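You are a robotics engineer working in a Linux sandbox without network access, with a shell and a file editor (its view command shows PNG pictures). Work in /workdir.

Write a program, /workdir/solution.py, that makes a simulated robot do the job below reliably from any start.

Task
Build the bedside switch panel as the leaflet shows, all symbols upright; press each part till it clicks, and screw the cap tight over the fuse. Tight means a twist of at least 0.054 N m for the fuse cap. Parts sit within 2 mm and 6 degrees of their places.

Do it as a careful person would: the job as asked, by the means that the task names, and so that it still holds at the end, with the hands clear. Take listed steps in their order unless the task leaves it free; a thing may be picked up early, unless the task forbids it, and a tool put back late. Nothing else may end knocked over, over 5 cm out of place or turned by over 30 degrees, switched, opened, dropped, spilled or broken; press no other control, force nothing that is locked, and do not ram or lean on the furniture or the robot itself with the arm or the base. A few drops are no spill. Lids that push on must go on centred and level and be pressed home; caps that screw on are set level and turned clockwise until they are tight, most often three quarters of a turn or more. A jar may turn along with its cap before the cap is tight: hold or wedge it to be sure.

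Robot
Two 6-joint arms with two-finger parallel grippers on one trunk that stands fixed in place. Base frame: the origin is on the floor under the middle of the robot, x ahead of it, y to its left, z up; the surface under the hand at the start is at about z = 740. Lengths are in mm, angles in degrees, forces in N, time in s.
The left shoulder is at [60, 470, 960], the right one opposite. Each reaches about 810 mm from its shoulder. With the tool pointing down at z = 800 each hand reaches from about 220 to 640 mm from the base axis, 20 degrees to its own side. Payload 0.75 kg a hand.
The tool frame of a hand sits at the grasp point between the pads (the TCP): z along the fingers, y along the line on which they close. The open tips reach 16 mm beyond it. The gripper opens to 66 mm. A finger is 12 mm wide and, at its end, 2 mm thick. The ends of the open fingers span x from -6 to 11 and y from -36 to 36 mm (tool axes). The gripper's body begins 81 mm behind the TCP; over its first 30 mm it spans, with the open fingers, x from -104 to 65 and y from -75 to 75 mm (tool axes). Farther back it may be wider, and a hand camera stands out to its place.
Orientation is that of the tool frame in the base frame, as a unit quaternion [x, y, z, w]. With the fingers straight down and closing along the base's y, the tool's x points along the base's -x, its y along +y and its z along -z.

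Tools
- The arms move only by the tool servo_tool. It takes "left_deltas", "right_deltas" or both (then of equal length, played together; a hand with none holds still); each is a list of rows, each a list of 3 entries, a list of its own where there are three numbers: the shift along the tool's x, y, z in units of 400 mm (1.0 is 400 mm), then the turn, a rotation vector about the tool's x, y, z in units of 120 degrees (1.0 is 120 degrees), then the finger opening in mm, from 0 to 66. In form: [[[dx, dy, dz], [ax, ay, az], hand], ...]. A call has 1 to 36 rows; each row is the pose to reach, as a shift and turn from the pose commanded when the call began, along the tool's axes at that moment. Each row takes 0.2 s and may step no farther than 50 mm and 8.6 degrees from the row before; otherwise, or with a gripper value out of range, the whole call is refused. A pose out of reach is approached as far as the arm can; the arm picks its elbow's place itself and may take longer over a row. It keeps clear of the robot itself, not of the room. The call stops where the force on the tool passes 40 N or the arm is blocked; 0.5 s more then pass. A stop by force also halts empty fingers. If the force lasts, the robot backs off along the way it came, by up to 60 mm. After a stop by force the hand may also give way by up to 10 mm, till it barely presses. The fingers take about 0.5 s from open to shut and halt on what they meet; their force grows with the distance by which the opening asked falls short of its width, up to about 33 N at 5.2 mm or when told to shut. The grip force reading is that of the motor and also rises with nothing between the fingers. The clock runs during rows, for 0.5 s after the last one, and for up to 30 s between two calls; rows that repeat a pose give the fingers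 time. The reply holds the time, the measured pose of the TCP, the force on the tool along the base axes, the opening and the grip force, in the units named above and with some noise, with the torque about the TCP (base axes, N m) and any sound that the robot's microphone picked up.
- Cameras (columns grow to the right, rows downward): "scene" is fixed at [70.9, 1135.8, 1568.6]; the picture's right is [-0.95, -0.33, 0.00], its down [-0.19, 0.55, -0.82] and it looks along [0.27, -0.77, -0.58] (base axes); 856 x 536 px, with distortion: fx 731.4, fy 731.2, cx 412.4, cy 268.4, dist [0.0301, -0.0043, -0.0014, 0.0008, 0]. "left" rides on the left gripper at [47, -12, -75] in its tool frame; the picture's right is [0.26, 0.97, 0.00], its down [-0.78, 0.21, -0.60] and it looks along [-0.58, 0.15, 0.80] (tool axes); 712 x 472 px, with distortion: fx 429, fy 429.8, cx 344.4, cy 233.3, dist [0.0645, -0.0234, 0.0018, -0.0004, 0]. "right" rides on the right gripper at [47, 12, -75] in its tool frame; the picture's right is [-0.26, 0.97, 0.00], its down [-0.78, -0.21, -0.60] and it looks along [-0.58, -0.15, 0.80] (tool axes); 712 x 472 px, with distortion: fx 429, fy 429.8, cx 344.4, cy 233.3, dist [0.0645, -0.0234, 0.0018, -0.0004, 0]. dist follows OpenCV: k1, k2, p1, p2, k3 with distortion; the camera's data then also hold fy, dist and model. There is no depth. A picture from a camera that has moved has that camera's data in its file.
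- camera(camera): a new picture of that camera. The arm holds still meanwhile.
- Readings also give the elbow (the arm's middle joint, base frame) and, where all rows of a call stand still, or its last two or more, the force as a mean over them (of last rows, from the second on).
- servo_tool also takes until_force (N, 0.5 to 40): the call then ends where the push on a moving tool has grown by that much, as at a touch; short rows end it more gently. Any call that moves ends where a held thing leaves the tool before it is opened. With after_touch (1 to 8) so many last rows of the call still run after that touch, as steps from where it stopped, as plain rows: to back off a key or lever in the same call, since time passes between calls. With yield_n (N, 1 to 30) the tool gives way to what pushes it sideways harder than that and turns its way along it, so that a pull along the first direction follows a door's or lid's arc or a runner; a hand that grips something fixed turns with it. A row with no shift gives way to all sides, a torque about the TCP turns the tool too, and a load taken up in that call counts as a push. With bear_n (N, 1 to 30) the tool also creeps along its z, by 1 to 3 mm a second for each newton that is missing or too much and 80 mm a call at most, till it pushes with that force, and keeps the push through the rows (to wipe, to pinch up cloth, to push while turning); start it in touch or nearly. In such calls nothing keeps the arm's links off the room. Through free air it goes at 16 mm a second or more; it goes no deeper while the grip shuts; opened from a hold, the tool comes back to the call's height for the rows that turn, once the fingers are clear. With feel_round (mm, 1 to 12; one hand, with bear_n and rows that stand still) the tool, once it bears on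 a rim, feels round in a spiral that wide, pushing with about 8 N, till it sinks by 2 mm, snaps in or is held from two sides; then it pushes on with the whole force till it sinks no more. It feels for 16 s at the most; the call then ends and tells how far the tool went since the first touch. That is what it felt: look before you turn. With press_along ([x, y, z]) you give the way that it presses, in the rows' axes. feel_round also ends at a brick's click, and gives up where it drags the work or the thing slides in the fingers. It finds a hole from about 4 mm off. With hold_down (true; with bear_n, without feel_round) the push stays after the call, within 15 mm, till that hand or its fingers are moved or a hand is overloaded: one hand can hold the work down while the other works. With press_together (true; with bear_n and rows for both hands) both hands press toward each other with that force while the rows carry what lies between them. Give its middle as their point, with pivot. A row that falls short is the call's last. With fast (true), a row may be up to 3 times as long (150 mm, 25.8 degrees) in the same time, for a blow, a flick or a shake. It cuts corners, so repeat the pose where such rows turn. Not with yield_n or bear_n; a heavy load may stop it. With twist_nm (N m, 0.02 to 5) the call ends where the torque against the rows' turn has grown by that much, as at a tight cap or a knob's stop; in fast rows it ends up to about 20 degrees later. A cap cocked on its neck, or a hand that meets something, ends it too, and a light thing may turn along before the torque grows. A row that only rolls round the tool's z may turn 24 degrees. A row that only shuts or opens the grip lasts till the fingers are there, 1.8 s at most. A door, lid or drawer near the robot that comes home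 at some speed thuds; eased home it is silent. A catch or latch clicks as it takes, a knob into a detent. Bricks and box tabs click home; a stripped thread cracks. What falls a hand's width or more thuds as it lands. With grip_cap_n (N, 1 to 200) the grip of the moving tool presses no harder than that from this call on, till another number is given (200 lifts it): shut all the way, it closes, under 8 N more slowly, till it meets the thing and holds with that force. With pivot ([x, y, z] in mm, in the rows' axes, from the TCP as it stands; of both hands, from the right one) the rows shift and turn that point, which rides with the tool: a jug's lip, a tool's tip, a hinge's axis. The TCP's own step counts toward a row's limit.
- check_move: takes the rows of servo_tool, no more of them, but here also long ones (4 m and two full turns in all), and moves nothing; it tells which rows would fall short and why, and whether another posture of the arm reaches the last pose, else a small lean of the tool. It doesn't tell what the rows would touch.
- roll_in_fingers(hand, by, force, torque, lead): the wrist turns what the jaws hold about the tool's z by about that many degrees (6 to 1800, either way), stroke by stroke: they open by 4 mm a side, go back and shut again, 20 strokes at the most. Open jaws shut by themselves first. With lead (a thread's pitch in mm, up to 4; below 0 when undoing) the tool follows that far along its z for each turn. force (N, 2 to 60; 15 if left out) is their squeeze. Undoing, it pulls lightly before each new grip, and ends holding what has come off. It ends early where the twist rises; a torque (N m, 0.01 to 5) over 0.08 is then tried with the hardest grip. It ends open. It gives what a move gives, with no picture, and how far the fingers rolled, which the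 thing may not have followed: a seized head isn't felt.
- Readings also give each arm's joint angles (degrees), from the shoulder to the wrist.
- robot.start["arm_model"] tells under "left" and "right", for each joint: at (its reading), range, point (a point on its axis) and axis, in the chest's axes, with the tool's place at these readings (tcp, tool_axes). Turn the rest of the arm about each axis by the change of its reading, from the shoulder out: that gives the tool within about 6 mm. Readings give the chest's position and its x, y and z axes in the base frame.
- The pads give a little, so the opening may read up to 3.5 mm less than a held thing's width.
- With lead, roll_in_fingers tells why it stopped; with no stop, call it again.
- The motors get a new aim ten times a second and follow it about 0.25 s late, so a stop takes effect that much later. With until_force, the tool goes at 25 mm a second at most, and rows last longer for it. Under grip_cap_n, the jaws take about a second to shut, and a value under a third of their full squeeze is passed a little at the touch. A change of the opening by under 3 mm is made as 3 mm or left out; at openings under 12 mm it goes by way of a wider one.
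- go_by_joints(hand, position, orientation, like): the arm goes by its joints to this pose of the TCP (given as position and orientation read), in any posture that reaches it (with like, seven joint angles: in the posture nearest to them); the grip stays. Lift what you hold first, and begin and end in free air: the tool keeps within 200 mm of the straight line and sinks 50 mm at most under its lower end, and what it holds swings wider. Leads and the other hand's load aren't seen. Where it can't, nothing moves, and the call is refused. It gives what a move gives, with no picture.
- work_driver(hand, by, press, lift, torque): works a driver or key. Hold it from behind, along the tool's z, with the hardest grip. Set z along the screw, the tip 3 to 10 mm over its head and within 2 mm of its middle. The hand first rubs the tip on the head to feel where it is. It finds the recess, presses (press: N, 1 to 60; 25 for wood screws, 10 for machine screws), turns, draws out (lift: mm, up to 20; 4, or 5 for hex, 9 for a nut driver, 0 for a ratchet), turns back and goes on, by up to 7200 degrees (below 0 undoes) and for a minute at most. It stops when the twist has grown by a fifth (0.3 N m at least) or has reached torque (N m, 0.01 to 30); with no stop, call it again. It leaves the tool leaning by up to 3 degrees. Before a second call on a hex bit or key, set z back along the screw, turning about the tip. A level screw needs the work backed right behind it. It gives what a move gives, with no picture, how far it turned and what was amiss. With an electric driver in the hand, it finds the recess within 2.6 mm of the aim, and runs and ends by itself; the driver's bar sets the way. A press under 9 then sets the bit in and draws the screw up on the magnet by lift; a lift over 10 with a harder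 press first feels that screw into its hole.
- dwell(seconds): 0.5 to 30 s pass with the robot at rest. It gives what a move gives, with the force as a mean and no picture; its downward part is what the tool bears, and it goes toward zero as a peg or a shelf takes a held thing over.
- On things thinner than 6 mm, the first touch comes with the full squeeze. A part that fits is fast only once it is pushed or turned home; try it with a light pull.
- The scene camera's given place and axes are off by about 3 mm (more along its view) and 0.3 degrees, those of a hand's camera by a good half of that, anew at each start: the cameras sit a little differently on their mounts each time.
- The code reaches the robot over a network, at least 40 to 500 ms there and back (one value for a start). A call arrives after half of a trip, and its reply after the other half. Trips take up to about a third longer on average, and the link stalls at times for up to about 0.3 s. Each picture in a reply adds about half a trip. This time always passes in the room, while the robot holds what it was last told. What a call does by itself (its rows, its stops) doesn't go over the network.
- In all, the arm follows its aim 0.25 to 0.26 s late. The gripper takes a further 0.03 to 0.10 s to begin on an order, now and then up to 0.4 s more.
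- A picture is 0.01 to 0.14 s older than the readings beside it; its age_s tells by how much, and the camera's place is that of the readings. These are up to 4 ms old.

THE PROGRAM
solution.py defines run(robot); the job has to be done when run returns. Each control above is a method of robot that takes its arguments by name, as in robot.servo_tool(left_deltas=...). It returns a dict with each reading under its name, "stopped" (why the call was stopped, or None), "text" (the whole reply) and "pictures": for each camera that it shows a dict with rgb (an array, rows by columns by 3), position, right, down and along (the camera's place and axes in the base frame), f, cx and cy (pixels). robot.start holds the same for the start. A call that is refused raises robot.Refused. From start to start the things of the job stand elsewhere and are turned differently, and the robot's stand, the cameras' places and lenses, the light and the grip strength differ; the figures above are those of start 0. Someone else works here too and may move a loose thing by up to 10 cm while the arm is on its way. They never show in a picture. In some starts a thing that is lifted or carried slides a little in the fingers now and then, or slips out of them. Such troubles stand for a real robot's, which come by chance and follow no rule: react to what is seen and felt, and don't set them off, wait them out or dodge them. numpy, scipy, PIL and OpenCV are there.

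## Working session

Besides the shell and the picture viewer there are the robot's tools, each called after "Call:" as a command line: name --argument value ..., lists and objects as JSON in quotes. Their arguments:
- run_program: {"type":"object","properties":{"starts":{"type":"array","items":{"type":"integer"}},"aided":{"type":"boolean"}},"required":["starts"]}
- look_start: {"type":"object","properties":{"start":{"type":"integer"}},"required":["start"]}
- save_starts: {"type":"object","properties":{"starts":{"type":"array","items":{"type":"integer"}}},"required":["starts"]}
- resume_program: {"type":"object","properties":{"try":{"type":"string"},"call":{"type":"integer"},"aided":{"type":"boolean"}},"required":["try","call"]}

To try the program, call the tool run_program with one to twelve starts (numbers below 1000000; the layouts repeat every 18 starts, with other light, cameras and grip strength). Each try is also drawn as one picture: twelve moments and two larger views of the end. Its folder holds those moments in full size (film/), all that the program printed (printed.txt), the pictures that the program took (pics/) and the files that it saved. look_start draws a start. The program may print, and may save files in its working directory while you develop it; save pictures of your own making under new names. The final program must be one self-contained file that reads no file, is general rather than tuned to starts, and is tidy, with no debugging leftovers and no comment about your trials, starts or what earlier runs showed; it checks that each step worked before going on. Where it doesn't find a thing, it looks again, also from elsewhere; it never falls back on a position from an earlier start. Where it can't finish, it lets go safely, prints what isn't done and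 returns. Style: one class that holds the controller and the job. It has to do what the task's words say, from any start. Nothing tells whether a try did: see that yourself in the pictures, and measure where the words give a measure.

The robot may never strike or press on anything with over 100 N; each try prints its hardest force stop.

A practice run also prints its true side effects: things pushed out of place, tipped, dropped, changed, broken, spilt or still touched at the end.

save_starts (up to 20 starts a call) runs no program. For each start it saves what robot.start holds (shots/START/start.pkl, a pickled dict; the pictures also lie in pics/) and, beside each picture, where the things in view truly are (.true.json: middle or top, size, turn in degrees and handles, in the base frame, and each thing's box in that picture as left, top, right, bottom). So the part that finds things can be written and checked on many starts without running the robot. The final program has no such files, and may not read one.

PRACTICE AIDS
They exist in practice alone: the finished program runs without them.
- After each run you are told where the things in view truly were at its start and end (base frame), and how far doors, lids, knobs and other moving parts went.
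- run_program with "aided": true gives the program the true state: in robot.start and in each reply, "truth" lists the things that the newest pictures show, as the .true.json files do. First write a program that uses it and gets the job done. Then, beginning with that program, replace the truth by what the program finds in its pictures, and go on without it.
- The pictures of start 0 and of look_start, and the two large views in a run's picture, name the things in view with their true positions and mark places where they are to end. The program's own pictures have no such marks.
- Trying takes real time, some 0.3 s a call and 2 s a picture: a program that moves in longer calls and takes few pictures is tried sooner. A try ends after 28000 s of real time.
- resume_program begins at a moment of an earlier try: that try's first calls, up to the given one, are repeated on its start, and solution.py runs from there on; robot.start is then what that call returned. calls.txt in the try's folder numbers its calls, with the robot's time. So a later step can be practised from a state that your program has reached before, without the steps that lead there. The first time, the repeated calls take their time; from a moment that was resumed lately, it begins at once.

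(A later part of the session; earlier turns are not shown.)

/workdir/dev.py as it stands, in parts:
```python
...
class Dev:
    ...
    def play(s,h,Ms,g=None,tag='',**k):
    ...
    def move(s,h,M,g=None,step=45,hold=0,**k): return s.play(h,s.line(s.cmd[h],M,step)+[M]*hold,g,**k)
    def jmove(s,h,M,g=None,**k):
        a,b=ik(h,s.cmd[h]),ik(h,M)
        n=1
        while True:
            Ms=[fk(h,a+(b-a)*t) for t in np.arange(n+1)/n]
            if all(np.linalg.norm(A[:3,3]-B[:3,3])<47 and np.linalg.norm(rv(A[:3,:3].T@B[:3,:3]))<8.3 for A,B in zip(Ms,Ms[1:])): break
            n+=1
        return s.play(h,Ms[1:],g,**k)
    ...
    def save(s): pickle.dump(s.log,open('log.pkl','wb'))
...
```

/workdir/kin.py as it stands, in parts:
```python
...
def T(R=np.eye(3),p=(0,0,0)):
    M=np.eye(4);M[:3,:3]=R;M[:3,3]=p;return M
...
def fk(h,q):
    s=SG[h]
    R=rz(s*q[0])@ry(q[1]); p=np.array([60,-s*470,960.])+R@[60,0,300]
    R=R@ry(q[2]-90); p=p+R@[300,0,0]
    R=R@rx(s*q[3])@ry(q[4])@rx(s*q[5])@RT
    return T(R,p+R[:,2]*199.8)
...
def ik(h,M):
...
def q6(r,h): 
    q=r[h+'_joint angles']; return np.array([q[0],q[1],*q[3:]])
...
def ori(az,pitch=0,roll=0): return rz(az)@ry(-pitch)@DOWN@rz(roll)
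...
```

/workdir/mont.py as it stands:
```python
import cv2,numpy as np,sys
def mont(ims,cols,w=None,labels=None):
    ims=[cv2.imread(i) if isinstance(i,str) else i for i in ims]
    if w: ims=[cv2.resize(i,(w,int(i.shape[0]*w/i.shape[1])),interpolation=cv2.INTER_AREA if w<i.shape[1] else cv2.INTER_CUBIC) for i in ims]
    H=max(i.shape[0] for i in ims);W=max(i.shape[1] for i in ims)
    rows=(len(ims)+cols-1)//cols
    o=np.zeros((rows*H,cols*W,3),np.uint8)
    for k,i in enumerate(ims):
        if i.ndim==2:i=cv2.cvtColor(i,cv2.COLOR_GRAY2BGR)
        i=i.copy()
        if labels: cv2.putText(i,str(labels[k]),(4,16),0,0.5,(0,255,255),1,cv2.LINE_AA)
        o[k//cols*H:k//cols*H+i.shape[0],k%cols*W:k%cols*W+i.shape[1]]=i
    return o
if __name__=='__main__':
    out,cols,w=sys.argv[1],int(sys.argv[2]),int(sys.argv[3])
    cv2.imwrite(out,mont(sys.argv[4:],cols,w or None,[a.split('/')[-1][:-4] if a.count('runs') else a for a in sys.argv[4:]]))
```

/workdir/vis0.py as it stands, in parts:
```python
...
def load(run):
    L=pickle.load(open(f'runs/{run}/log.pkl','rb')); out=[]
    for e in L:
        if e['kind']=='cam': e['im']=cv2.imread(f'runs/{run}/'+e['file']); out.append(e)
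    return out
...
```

View /workdir/v/a.png

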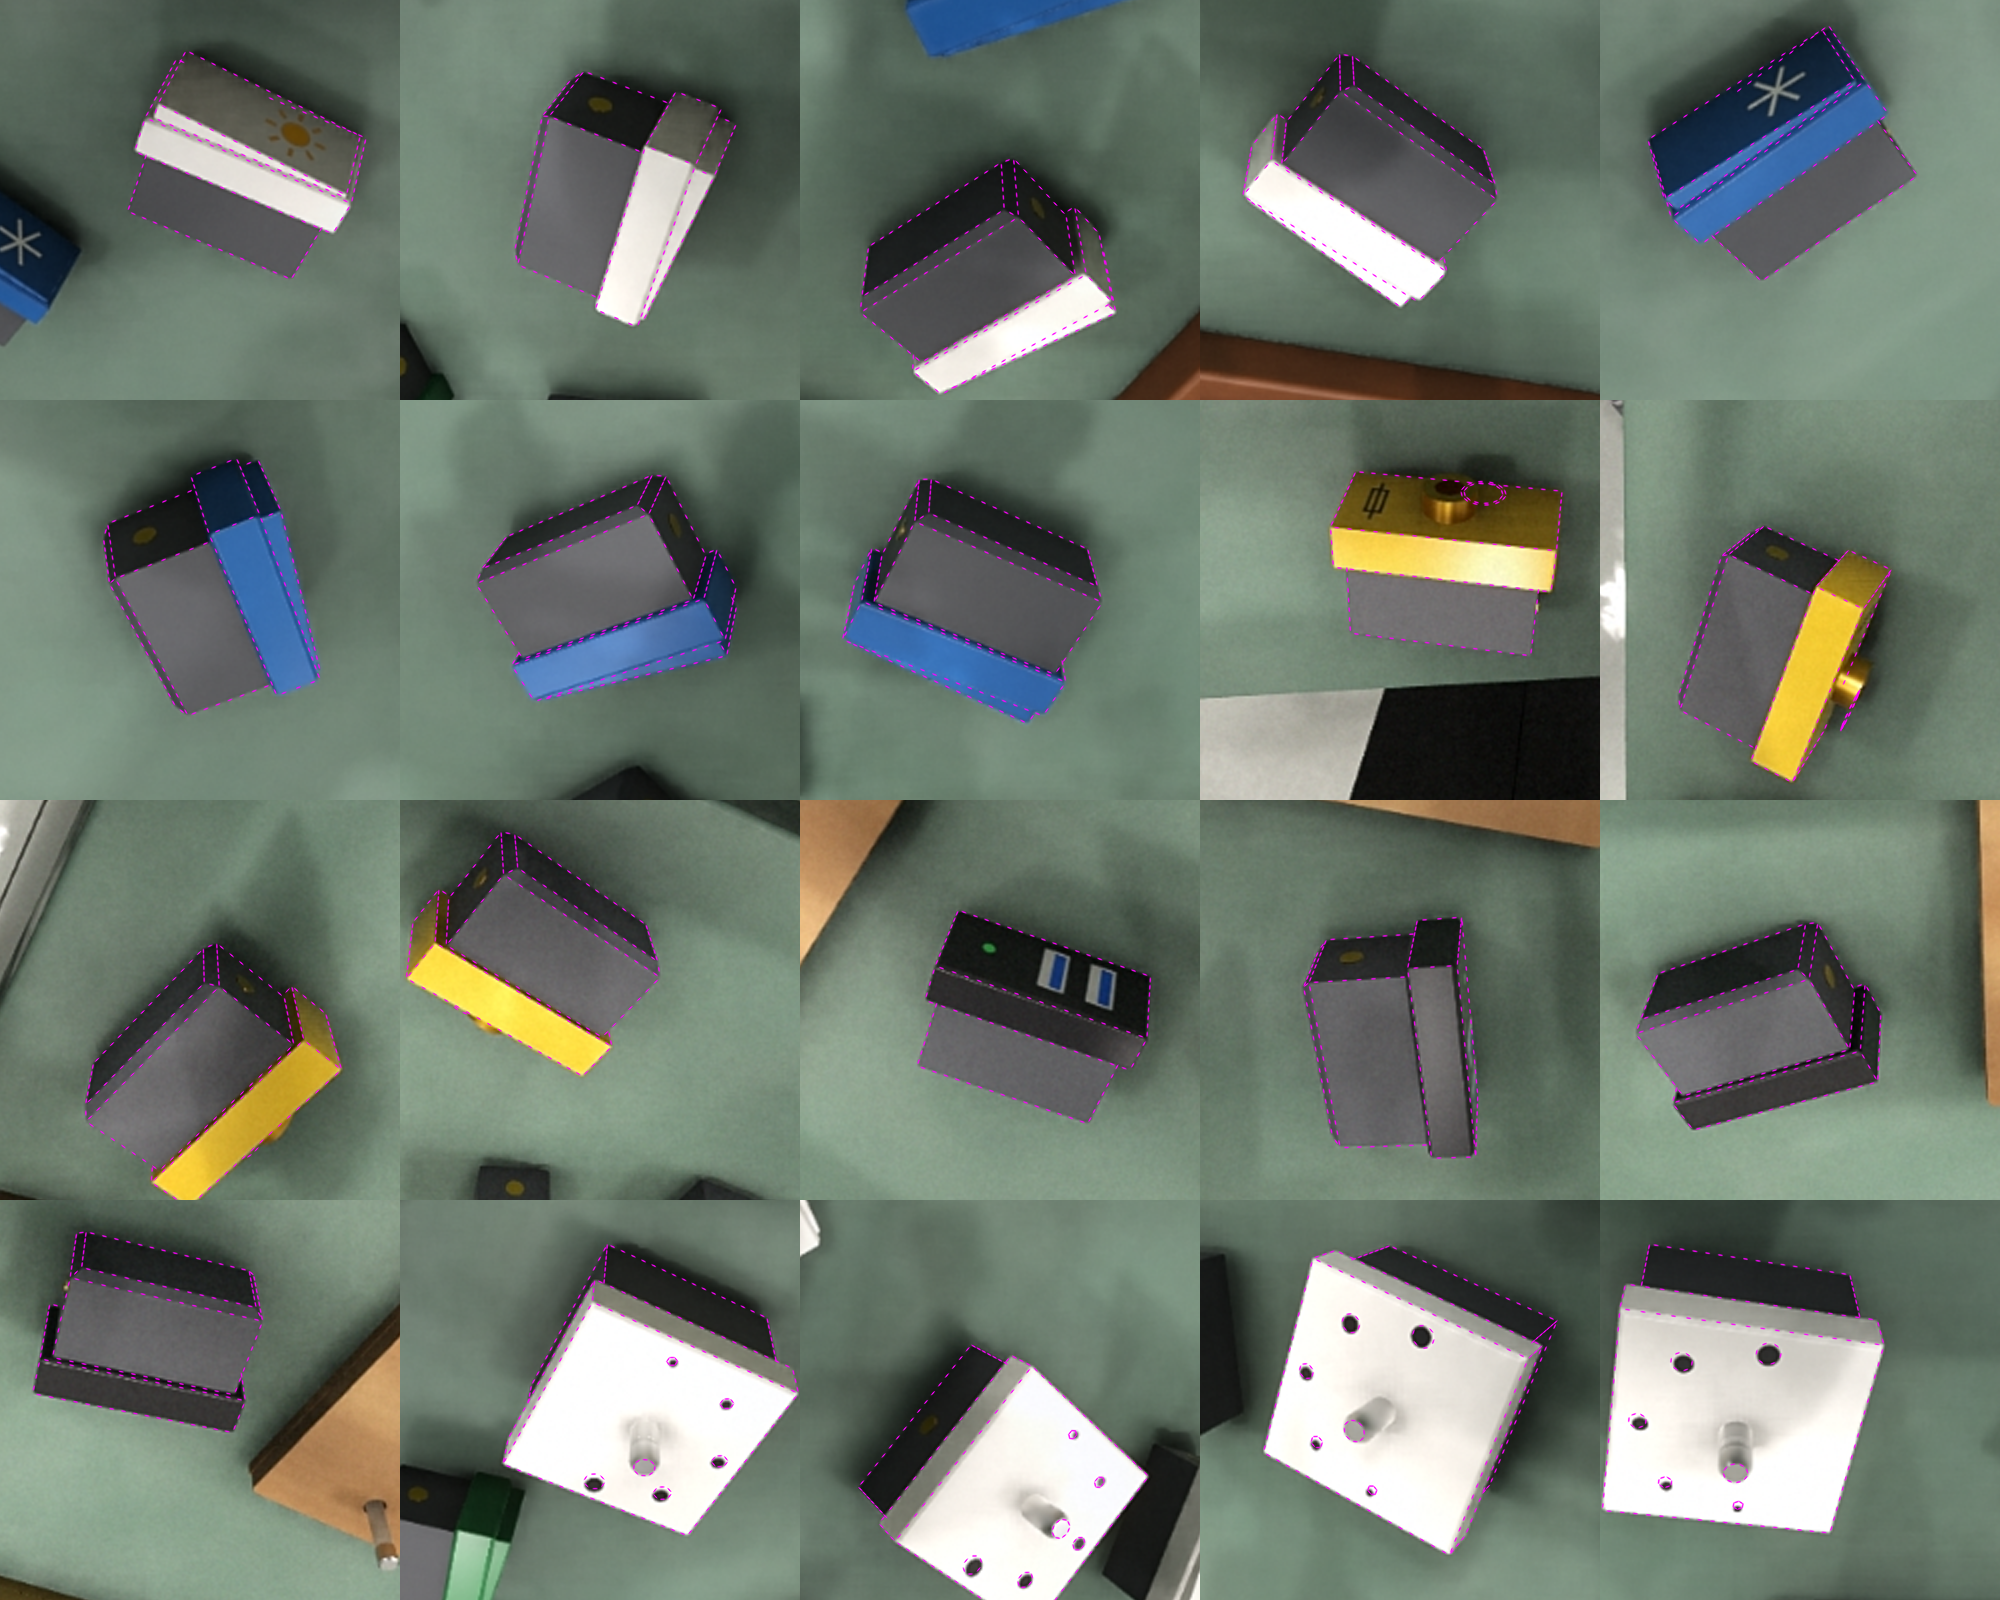

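```bash
cd /workdir
cat > solution.py <<'E'
import sys; sys.path.insert(0,'/workdir')
from dev import *
np.set_printoptions(suppress=True,linewidth=200)
def run(robot):
    d=Dev(robot); h='left'
    d.jmove('right',T(ori(0),[330,-400,1000]))
    for P in ([430,200,860],[400,20,860]):
        M=T(ori(0,0,0),P); d.jmove(h,M,tag='go'); q=ik(h,M)
        for k in range(4): d.move(h,M,tag='hold')
        for a in [.2]*12+[-.2]*24+[.2]*12:
            q=q+a*np.array([1,1,-1,1,1,1]); d.play(h,[fk(h,q)],tag='step')
        for rep in range(3):
            d.move(h,T(p=np.array([[20,20,30],[-20,-20,30],[0,0,-30]])[rep])@M,tag='away')
            Ms=[]
            for k,a in enumerate([2,-1.6,1.3,-1,.7,-.4,0]): Ms+= [fk(h,q+a*np.array([.5,1,-1,1,.6,1]))]*2
            d.play(h,Ms,tag='dither')
    d.save()
E
cat > an4.py <<'E'
import pickle,sys
from kin import *
np.set_printoptions(suppress=True,linewidth=200,formatter={'float':'{:6.2f}'.format})
L=pickle.load(open(sys.argv[1]+'/log.pkl','rb'))
for i,e in enumerate(L[1:]):
    if e['kind']!='move': continue
    h=e['h']; qc=ik(h,e['cmd']); q=q6(e['r'],h)
    if e['tag']=='go': q0=qc; p0=e['cmd'][:3,3]
    if e['tag']=='step' and i%2: continue
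    print('%-6s%5.1f'%(e['tag'],e['r']['time_s']),'%5.1f'%(qc-q0)[0],q-q0,np.array(e['r'][h+'_position'])-e['cmd'][:3,3],np.array(e['r'][h+'_contact_force']))
E
```

```text
(no output)
```

Call:
run_program --starts '[10]' --aided true

```text
start 10: the program crashed; ended at 53 s after 56 calls; force stops 0; side effects: none; picture: runs/006_start10/film.png
truly, at the start (base frame, mm): switch panel base middle [526.0, 156.0, 766.0], turned -92.0 degrees; fuse middle [352.0, -134.0, 756.0], turned -86.0 degrees; grid frame middle [496.0, 383.0, 745.0], turned -88.0 degrees; light switch middle [380.0, 134.0, 751.0], turned 153.0 degrees; light switch middle [370.0, -22.0, 757.0], turned -76.0 degrees; lamp switch middle [332.0, 425.0, 751.0], turned 168.0 degrees; cooling switch middle [351.0, 211.0, 751.0], turned 138.0 degrees; fan regulator middle [359.0, 42.0, 761.0], turned 173.0 degrees; socket module middle [507.0, 531.0, 755.0], turned -2.0 degrees; charger module middle [339.0, -216.0, 751.0], turned -159.0 degrees; privacy switch middle [290.0, 509.0, 751.0], turned 48.0 degrees; housekeeping switch middle [286.0, 72.0, 751.0], turned 96.0 degrees; fuse holder middle [278.0, -53.0, 751.0], turned 166.0 degrees; fuse cap middle [369.0, -71.0, 749.0], turned 9.0 degrees; cover plate middle [515.0, -134.0, 745.0], turned -82.0 degrees; regulator knob middle [608.0, -135.0, 751.0], turned 82.0 degrees
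truly, at the end (base frame, mm): switch panel base middle [526.0, 156.0, 766.0], turned -92.0 degrees; grid frame middle [496.0, 383.0, 745.0], turned -88.0 degrees; light switch middle [380.0, 134.0, 751.0], turned 153.0 degrees; light switch middle [370.0, -22.0, 757.0], turned -76.0 degrees; lamp switch middle [332.0, 425.0, 751.0], turned 168.0 degrees; cooling switch middle [351.0, 211.0, 751.0], turned 138.0 degrees; fan regulator middle [359.0, 42.0, 761.0], turned 173.0 degrees; socket module middle [507.0, 531.0, 755.0], turned -2.0 degrees; privacy switch middle [290.0, 509.0, 751.0], turned 48.0 degrees; housekeeping switch middle [286.0, 72.0, 751.0], turned 96.0 degrees; fuse cap middle [369.0, -71.0, 749.0], turned 9.0 degrees; cover plate middle [515.0, -134.0, 745.0], turned -82.0 degrees; regulator knob middle [608.0, -135.0, 751.0], turned 82.0 degrees; vane middle [327.0, -388.0, 778.0], turned -90.0 degrees; vane middle [327.0, -432.0, 778.0], turned -90.0 degrees; vane middle [407.0, -388.0, 778.0], turned -90.0 degrees
Traceback (most recent call last):
  File "solution.py", line 16, in run
    d.play(h,Ms,tag='dither')
    ~~~~~~^^^^^^^^^^^^^^^^^^^
  File "/workdir/dev.py", line 17, in play
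    r=s.robot.servo_tool(**{h+'_deltas':s.rows(h,part,g)},**k)
Refused: row 1 steps farther than a row can; nothing moved
```

```bash
cd /workdir; python3 an4.py $(ls -d runs/* | tail -1)
```

```text
Traceback (most recent call last):
  File "/workdir/an4.py", line 4, in <module>
    L=pickle.load(open(sys.argv[1]+'/log.pkl','rb'))
                  ~~~~^^^^^^^^^^^^^^^^^^^^^^^^^^^^^
FileNotFoundError: [Errno 2] No such file or directory: 'runs/006_start10/log.pkl'
```

```bash
cd /workdir && ls && cat kin.py dev.py && cat solution.py && cat an4.py
```

```text
C004.pkl
C005.pkl
__pycache__
an1.py
an2.py
an3.py
an4.py
dev.py
fit0.py
kin.py
mont.py
mount.pkl
pics
q.pkl
runs
shots
solution.py
start0
t.py
truth.py
v
vis0.py
import numpy as np
from scipy.spatial.transform import Rotation as Rot
SG={'left':-1,'right':1}
def rx(a): a=np.radians(a);c,s=np.cos(a),np.sin(a);return np.array([[1,0,0],[0,c,-s],[0,s,c]])
def ry(a): a=np.radians(a);c,s=np.cos(a),np.sin(a);return np.array([[c,0,s],[0,1,0],[-s,0,c]])
def rz(a): a=np.radians(a);c,s=np.cos(a),np.sin(a);return np.array([[c,-s,0],[s,c,0],[0,0,1]])
RT=np.array([[0,0,1],[0,1,0],[-1,0,0.]])
DOWN=np.diag([-1.,1,-1])
def T(R=np.eye(3),p=(0,0,0)):
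    M=np.eye(4);M[:3,:3]=R;M[:3,3]=p;return M
def inv(M): return T(M[:3,:3].T,-M[:3,:3].T@M[:3,3])
def fk(h,q):
    s=SG[h]
    R=rz(s*q[0])@ry(q[1]); p=np.array([60,-s*470,960.])+R@[60,0,300]
    R=R@ry(q[2]-90); p=p+R@[300,0,0]
    R=R@rx(s*q[3])@ry(q[4])@rx(s*q[5])@RT
    return T(R,p+R[:,2]*199.8)
LO=np.array([-175,-104,2,-175,-105,-175]);HI=np.array([175,70,178,175,126,175])
def ik(h,M):
    s=SG[h]; w=M[:3,3]-199.8*M[:3,2]-[60,-s*470,960]
    az=np.degrees(np.arctan2(w[1],w[0])); r=np.hypot(w[0],w[1]); d=np.hypot(r,w[2]); a,b=np.hypot(60,300),300.
    if d>a+b-0.5: return None
    q2=90-np.degrees(np.arctan2(w[2],r)+np.arccos((a*a+d*d-b*b)/(2*a*d)))-11.31
    q3=180-np.degrees(np.arccos((a*a+b*b-d*d)/(2*a*b)))+11.31
    W=(rz(az)@ry(q2+q3-90)).T@M[:3,:3]@RT.T
    q5=np.degrees(np.arccos(np.clip(W[0,0],-1,1)))
    q4=np.degrees(np.arctan2(W[1,0],-W[2,0])); q6=np.degrees(np.arctan2(W[0,1],W[0,2]))
    return np.array([s*az,q2,q3,s*q4,q5,s*q6])
def q6(r,h): 
    q=r[h+'_joint angles']; return np.array([q[0],q[1],*q[3:]])
def pose(r,h): return T(Rot.from_quat(r[h+'_orientation']).as_matrix(),r[h+'_position'])
def ori(az,pitch=0,roll=0): return rz(az)@ry(-pitch)@DOWN@rz(roll)
def rv(R): return Rot.from_matrix(R).as_rotvec(degrees=True)
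def campose(p): 
    R=np.array([p['right'],p['down'],p['along']]).T; u,_,v=np.linalg.svd(R); return T(u@v,p['position'])
import numpy as np,pickle,cv2,time
from kin import *
class Dev:
    def __init__(s,robot):
        s.robot=robot; s.r=robot.start; s.log=[]
        s.cmd={h:pose(s.r,h) for h in SG}; s.g={h:min(66,s.r[h+'_gripper_width']) for h in SG}
        s.truth=s.r.get('truth'); s.n=0
    def rows(s,h,Ms,g):
        I=inv(s.cmd[h]); out=[]
        for M in Ms:
            D=I@M; out.append([[float(x) for x in D[:3,3]/400],[float(x) for x in rv(D[:3,:3])/120],float(g)])
        return out
    def play(s,h,Ms,g=None,tag='',**k):
        g=s.g[h] if g is None else g
        while Ms:
            part,Ms=Ms[:20],Ms[20:]
            r=s.robot.servo_tool(**{h+'_deltas':s.rows(h,part,g)},**k)
            s.cmd[h]=part[-1]; s.g[h]=g; s.r=r
            s.log.append(dict(kind='move',h=h,tag=tag,cmd=part[-1].copy(),r={a:b for a,b in r.items() if a!='pictures'}))
            if r['stopped']: print('STOP',tag,r['stopped']); break
        return r
    def line(s,A,B,step=45,ang=8):
        w=rv(A[:3,:3].T@B[:3,:3]); n=int(max(1,np.ceil(np.linalg.norm(B[:3,3]-A[:3,3])/step),np.ceil(np.linalg.norm(w)/ang)))
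        return [T(A[:3,:3]@Rot.from_rotvec(w*t,degrees=True).as_matrix(),A[:3,3]*(1-t)+B[:3,3]*t) for t in np.arange(1,n+1)/n]
    def move(s,h,M,g=None,step=45,hold=0,**k): return s.play(h,s.line(s.cmd[h],M,step)+[M]*hold,g,**k)
    def jmove(s,h,M,g=None,**k):
        a,b=ik(h,s.cmd[h]),ik(h,M)
        n=1
        while True:
            Ms=[fk(h,a+(b-a)*t) for t in np.arange(n+1)/n]
            if all(np.linalg.norm(A[:3,3]-B[:3,3])<47 and np.linalg.norm(rv(A[:3,:3].T@B[:3,:3]))<8.3 for A,B in zip(Ms,Ms[1:])): break
            n+=1
        return s.play(h,Ms[1:],g,**k)
    def cam(s,c,tag=''):
        r=s.robot.camera(camera=c); p=r['pictures'][c]
        f='im%03d_%s_%s.png'%(s.n,c,tag); s.n+=1
        cv2.imwrite(f,p['rgb'][...,::-1])
        s.log.append(dict(kind='cam',h=c,tag=tag,file=f,pic={a:b for a,b in p.items() if a!='rgb'},r=s.log[-1]['r'] if s.log else None,cr={a:b for a,b in r.items() if a!='pictures'},truth=r.get('truth')))
        return p
    def save(s): pickle.dump(s.log,open('log.pkl','wb'))
def ok(h,M,m=3):
    q=ik(h,M); return q is not None and (q>LO+m).all() and (q<HI-m).all() and q[2]>28
CAM={h:T(np.array([[-.26*SG[h],.97,0],[-.78,-.21*SG[h],-.6],[-.58,-.15*SG[h],.8]]).T,[47,12*SG[h],-75]) for h in SG}
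def lookat(h,p,R,d):
    return T(R,np.array(p)-R@(CAM[h][:3,3]+d*CAM[h][:3,2]))
import sys; sys.path.insert(0,'/workdir')
from dev import *
np.set_printoptions(suppress=True,linewidth=200)
def run(robot):
    d=Dev(robot); h='left'
    d.jmove('right',T(ori(0),[330,-400,1000]))
    for P in ([430,200,860],[400,20,860]):
        M=T(ori(0,0,0),P); d.jmove(h,M,tag='go'); q=ik(h,M)
        for k in range(4): d.move(h,M,tag='hold')
        for a in [.2]*12+[-.2]*24+[.2]*12:
            q=q+a*np.array([1,1,-1,1,1,1]); d.play(h,[fk(h,q)],tag='step')
        for rep in range(3):
            d.move(h,T(p=np.array([[20,20,30],[-20,-20,30],[0,0,-30]])[rep])@M,tag='away')
            Ms=[]
            for k,a in enumerate([2,-1.6,1.3,-1,.7,-.4,0]): Ms+= [fk(h,q+a*np.array([.5,1,-1,1,.6,1]))]*2
            d.play(h,Ms,tag='dither')
    d.save()
import pickle,sys
from kin import *
np.set_printoptions(suppress=True,linewidth=200,formatter={'float':'{:6.2f}'.format})
L=pickle.load(open(sys.argv[1]+'/log.pkl','rb'))
for i,e in enumerate(L[1:]):
    if e['kind']!='move': continue
    h=e['h']; qc=ik(h,e['cmd']); q=q6(e['r'],h)
    if e['tag']=='go': q0=qc; p0=e['cmd'][:3,3]
    if e['tag']=='step' and i%2: continue
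    print('%-6s%5.1f'%(e['tag'],e['r']['time_s']),'%5.1f'%(qc-q0)[0],q-q0,np.array(e['r'][h+'_position'])-e['cmd'][:3,3],np.array(e['r'][h+'_contact_force']))
```

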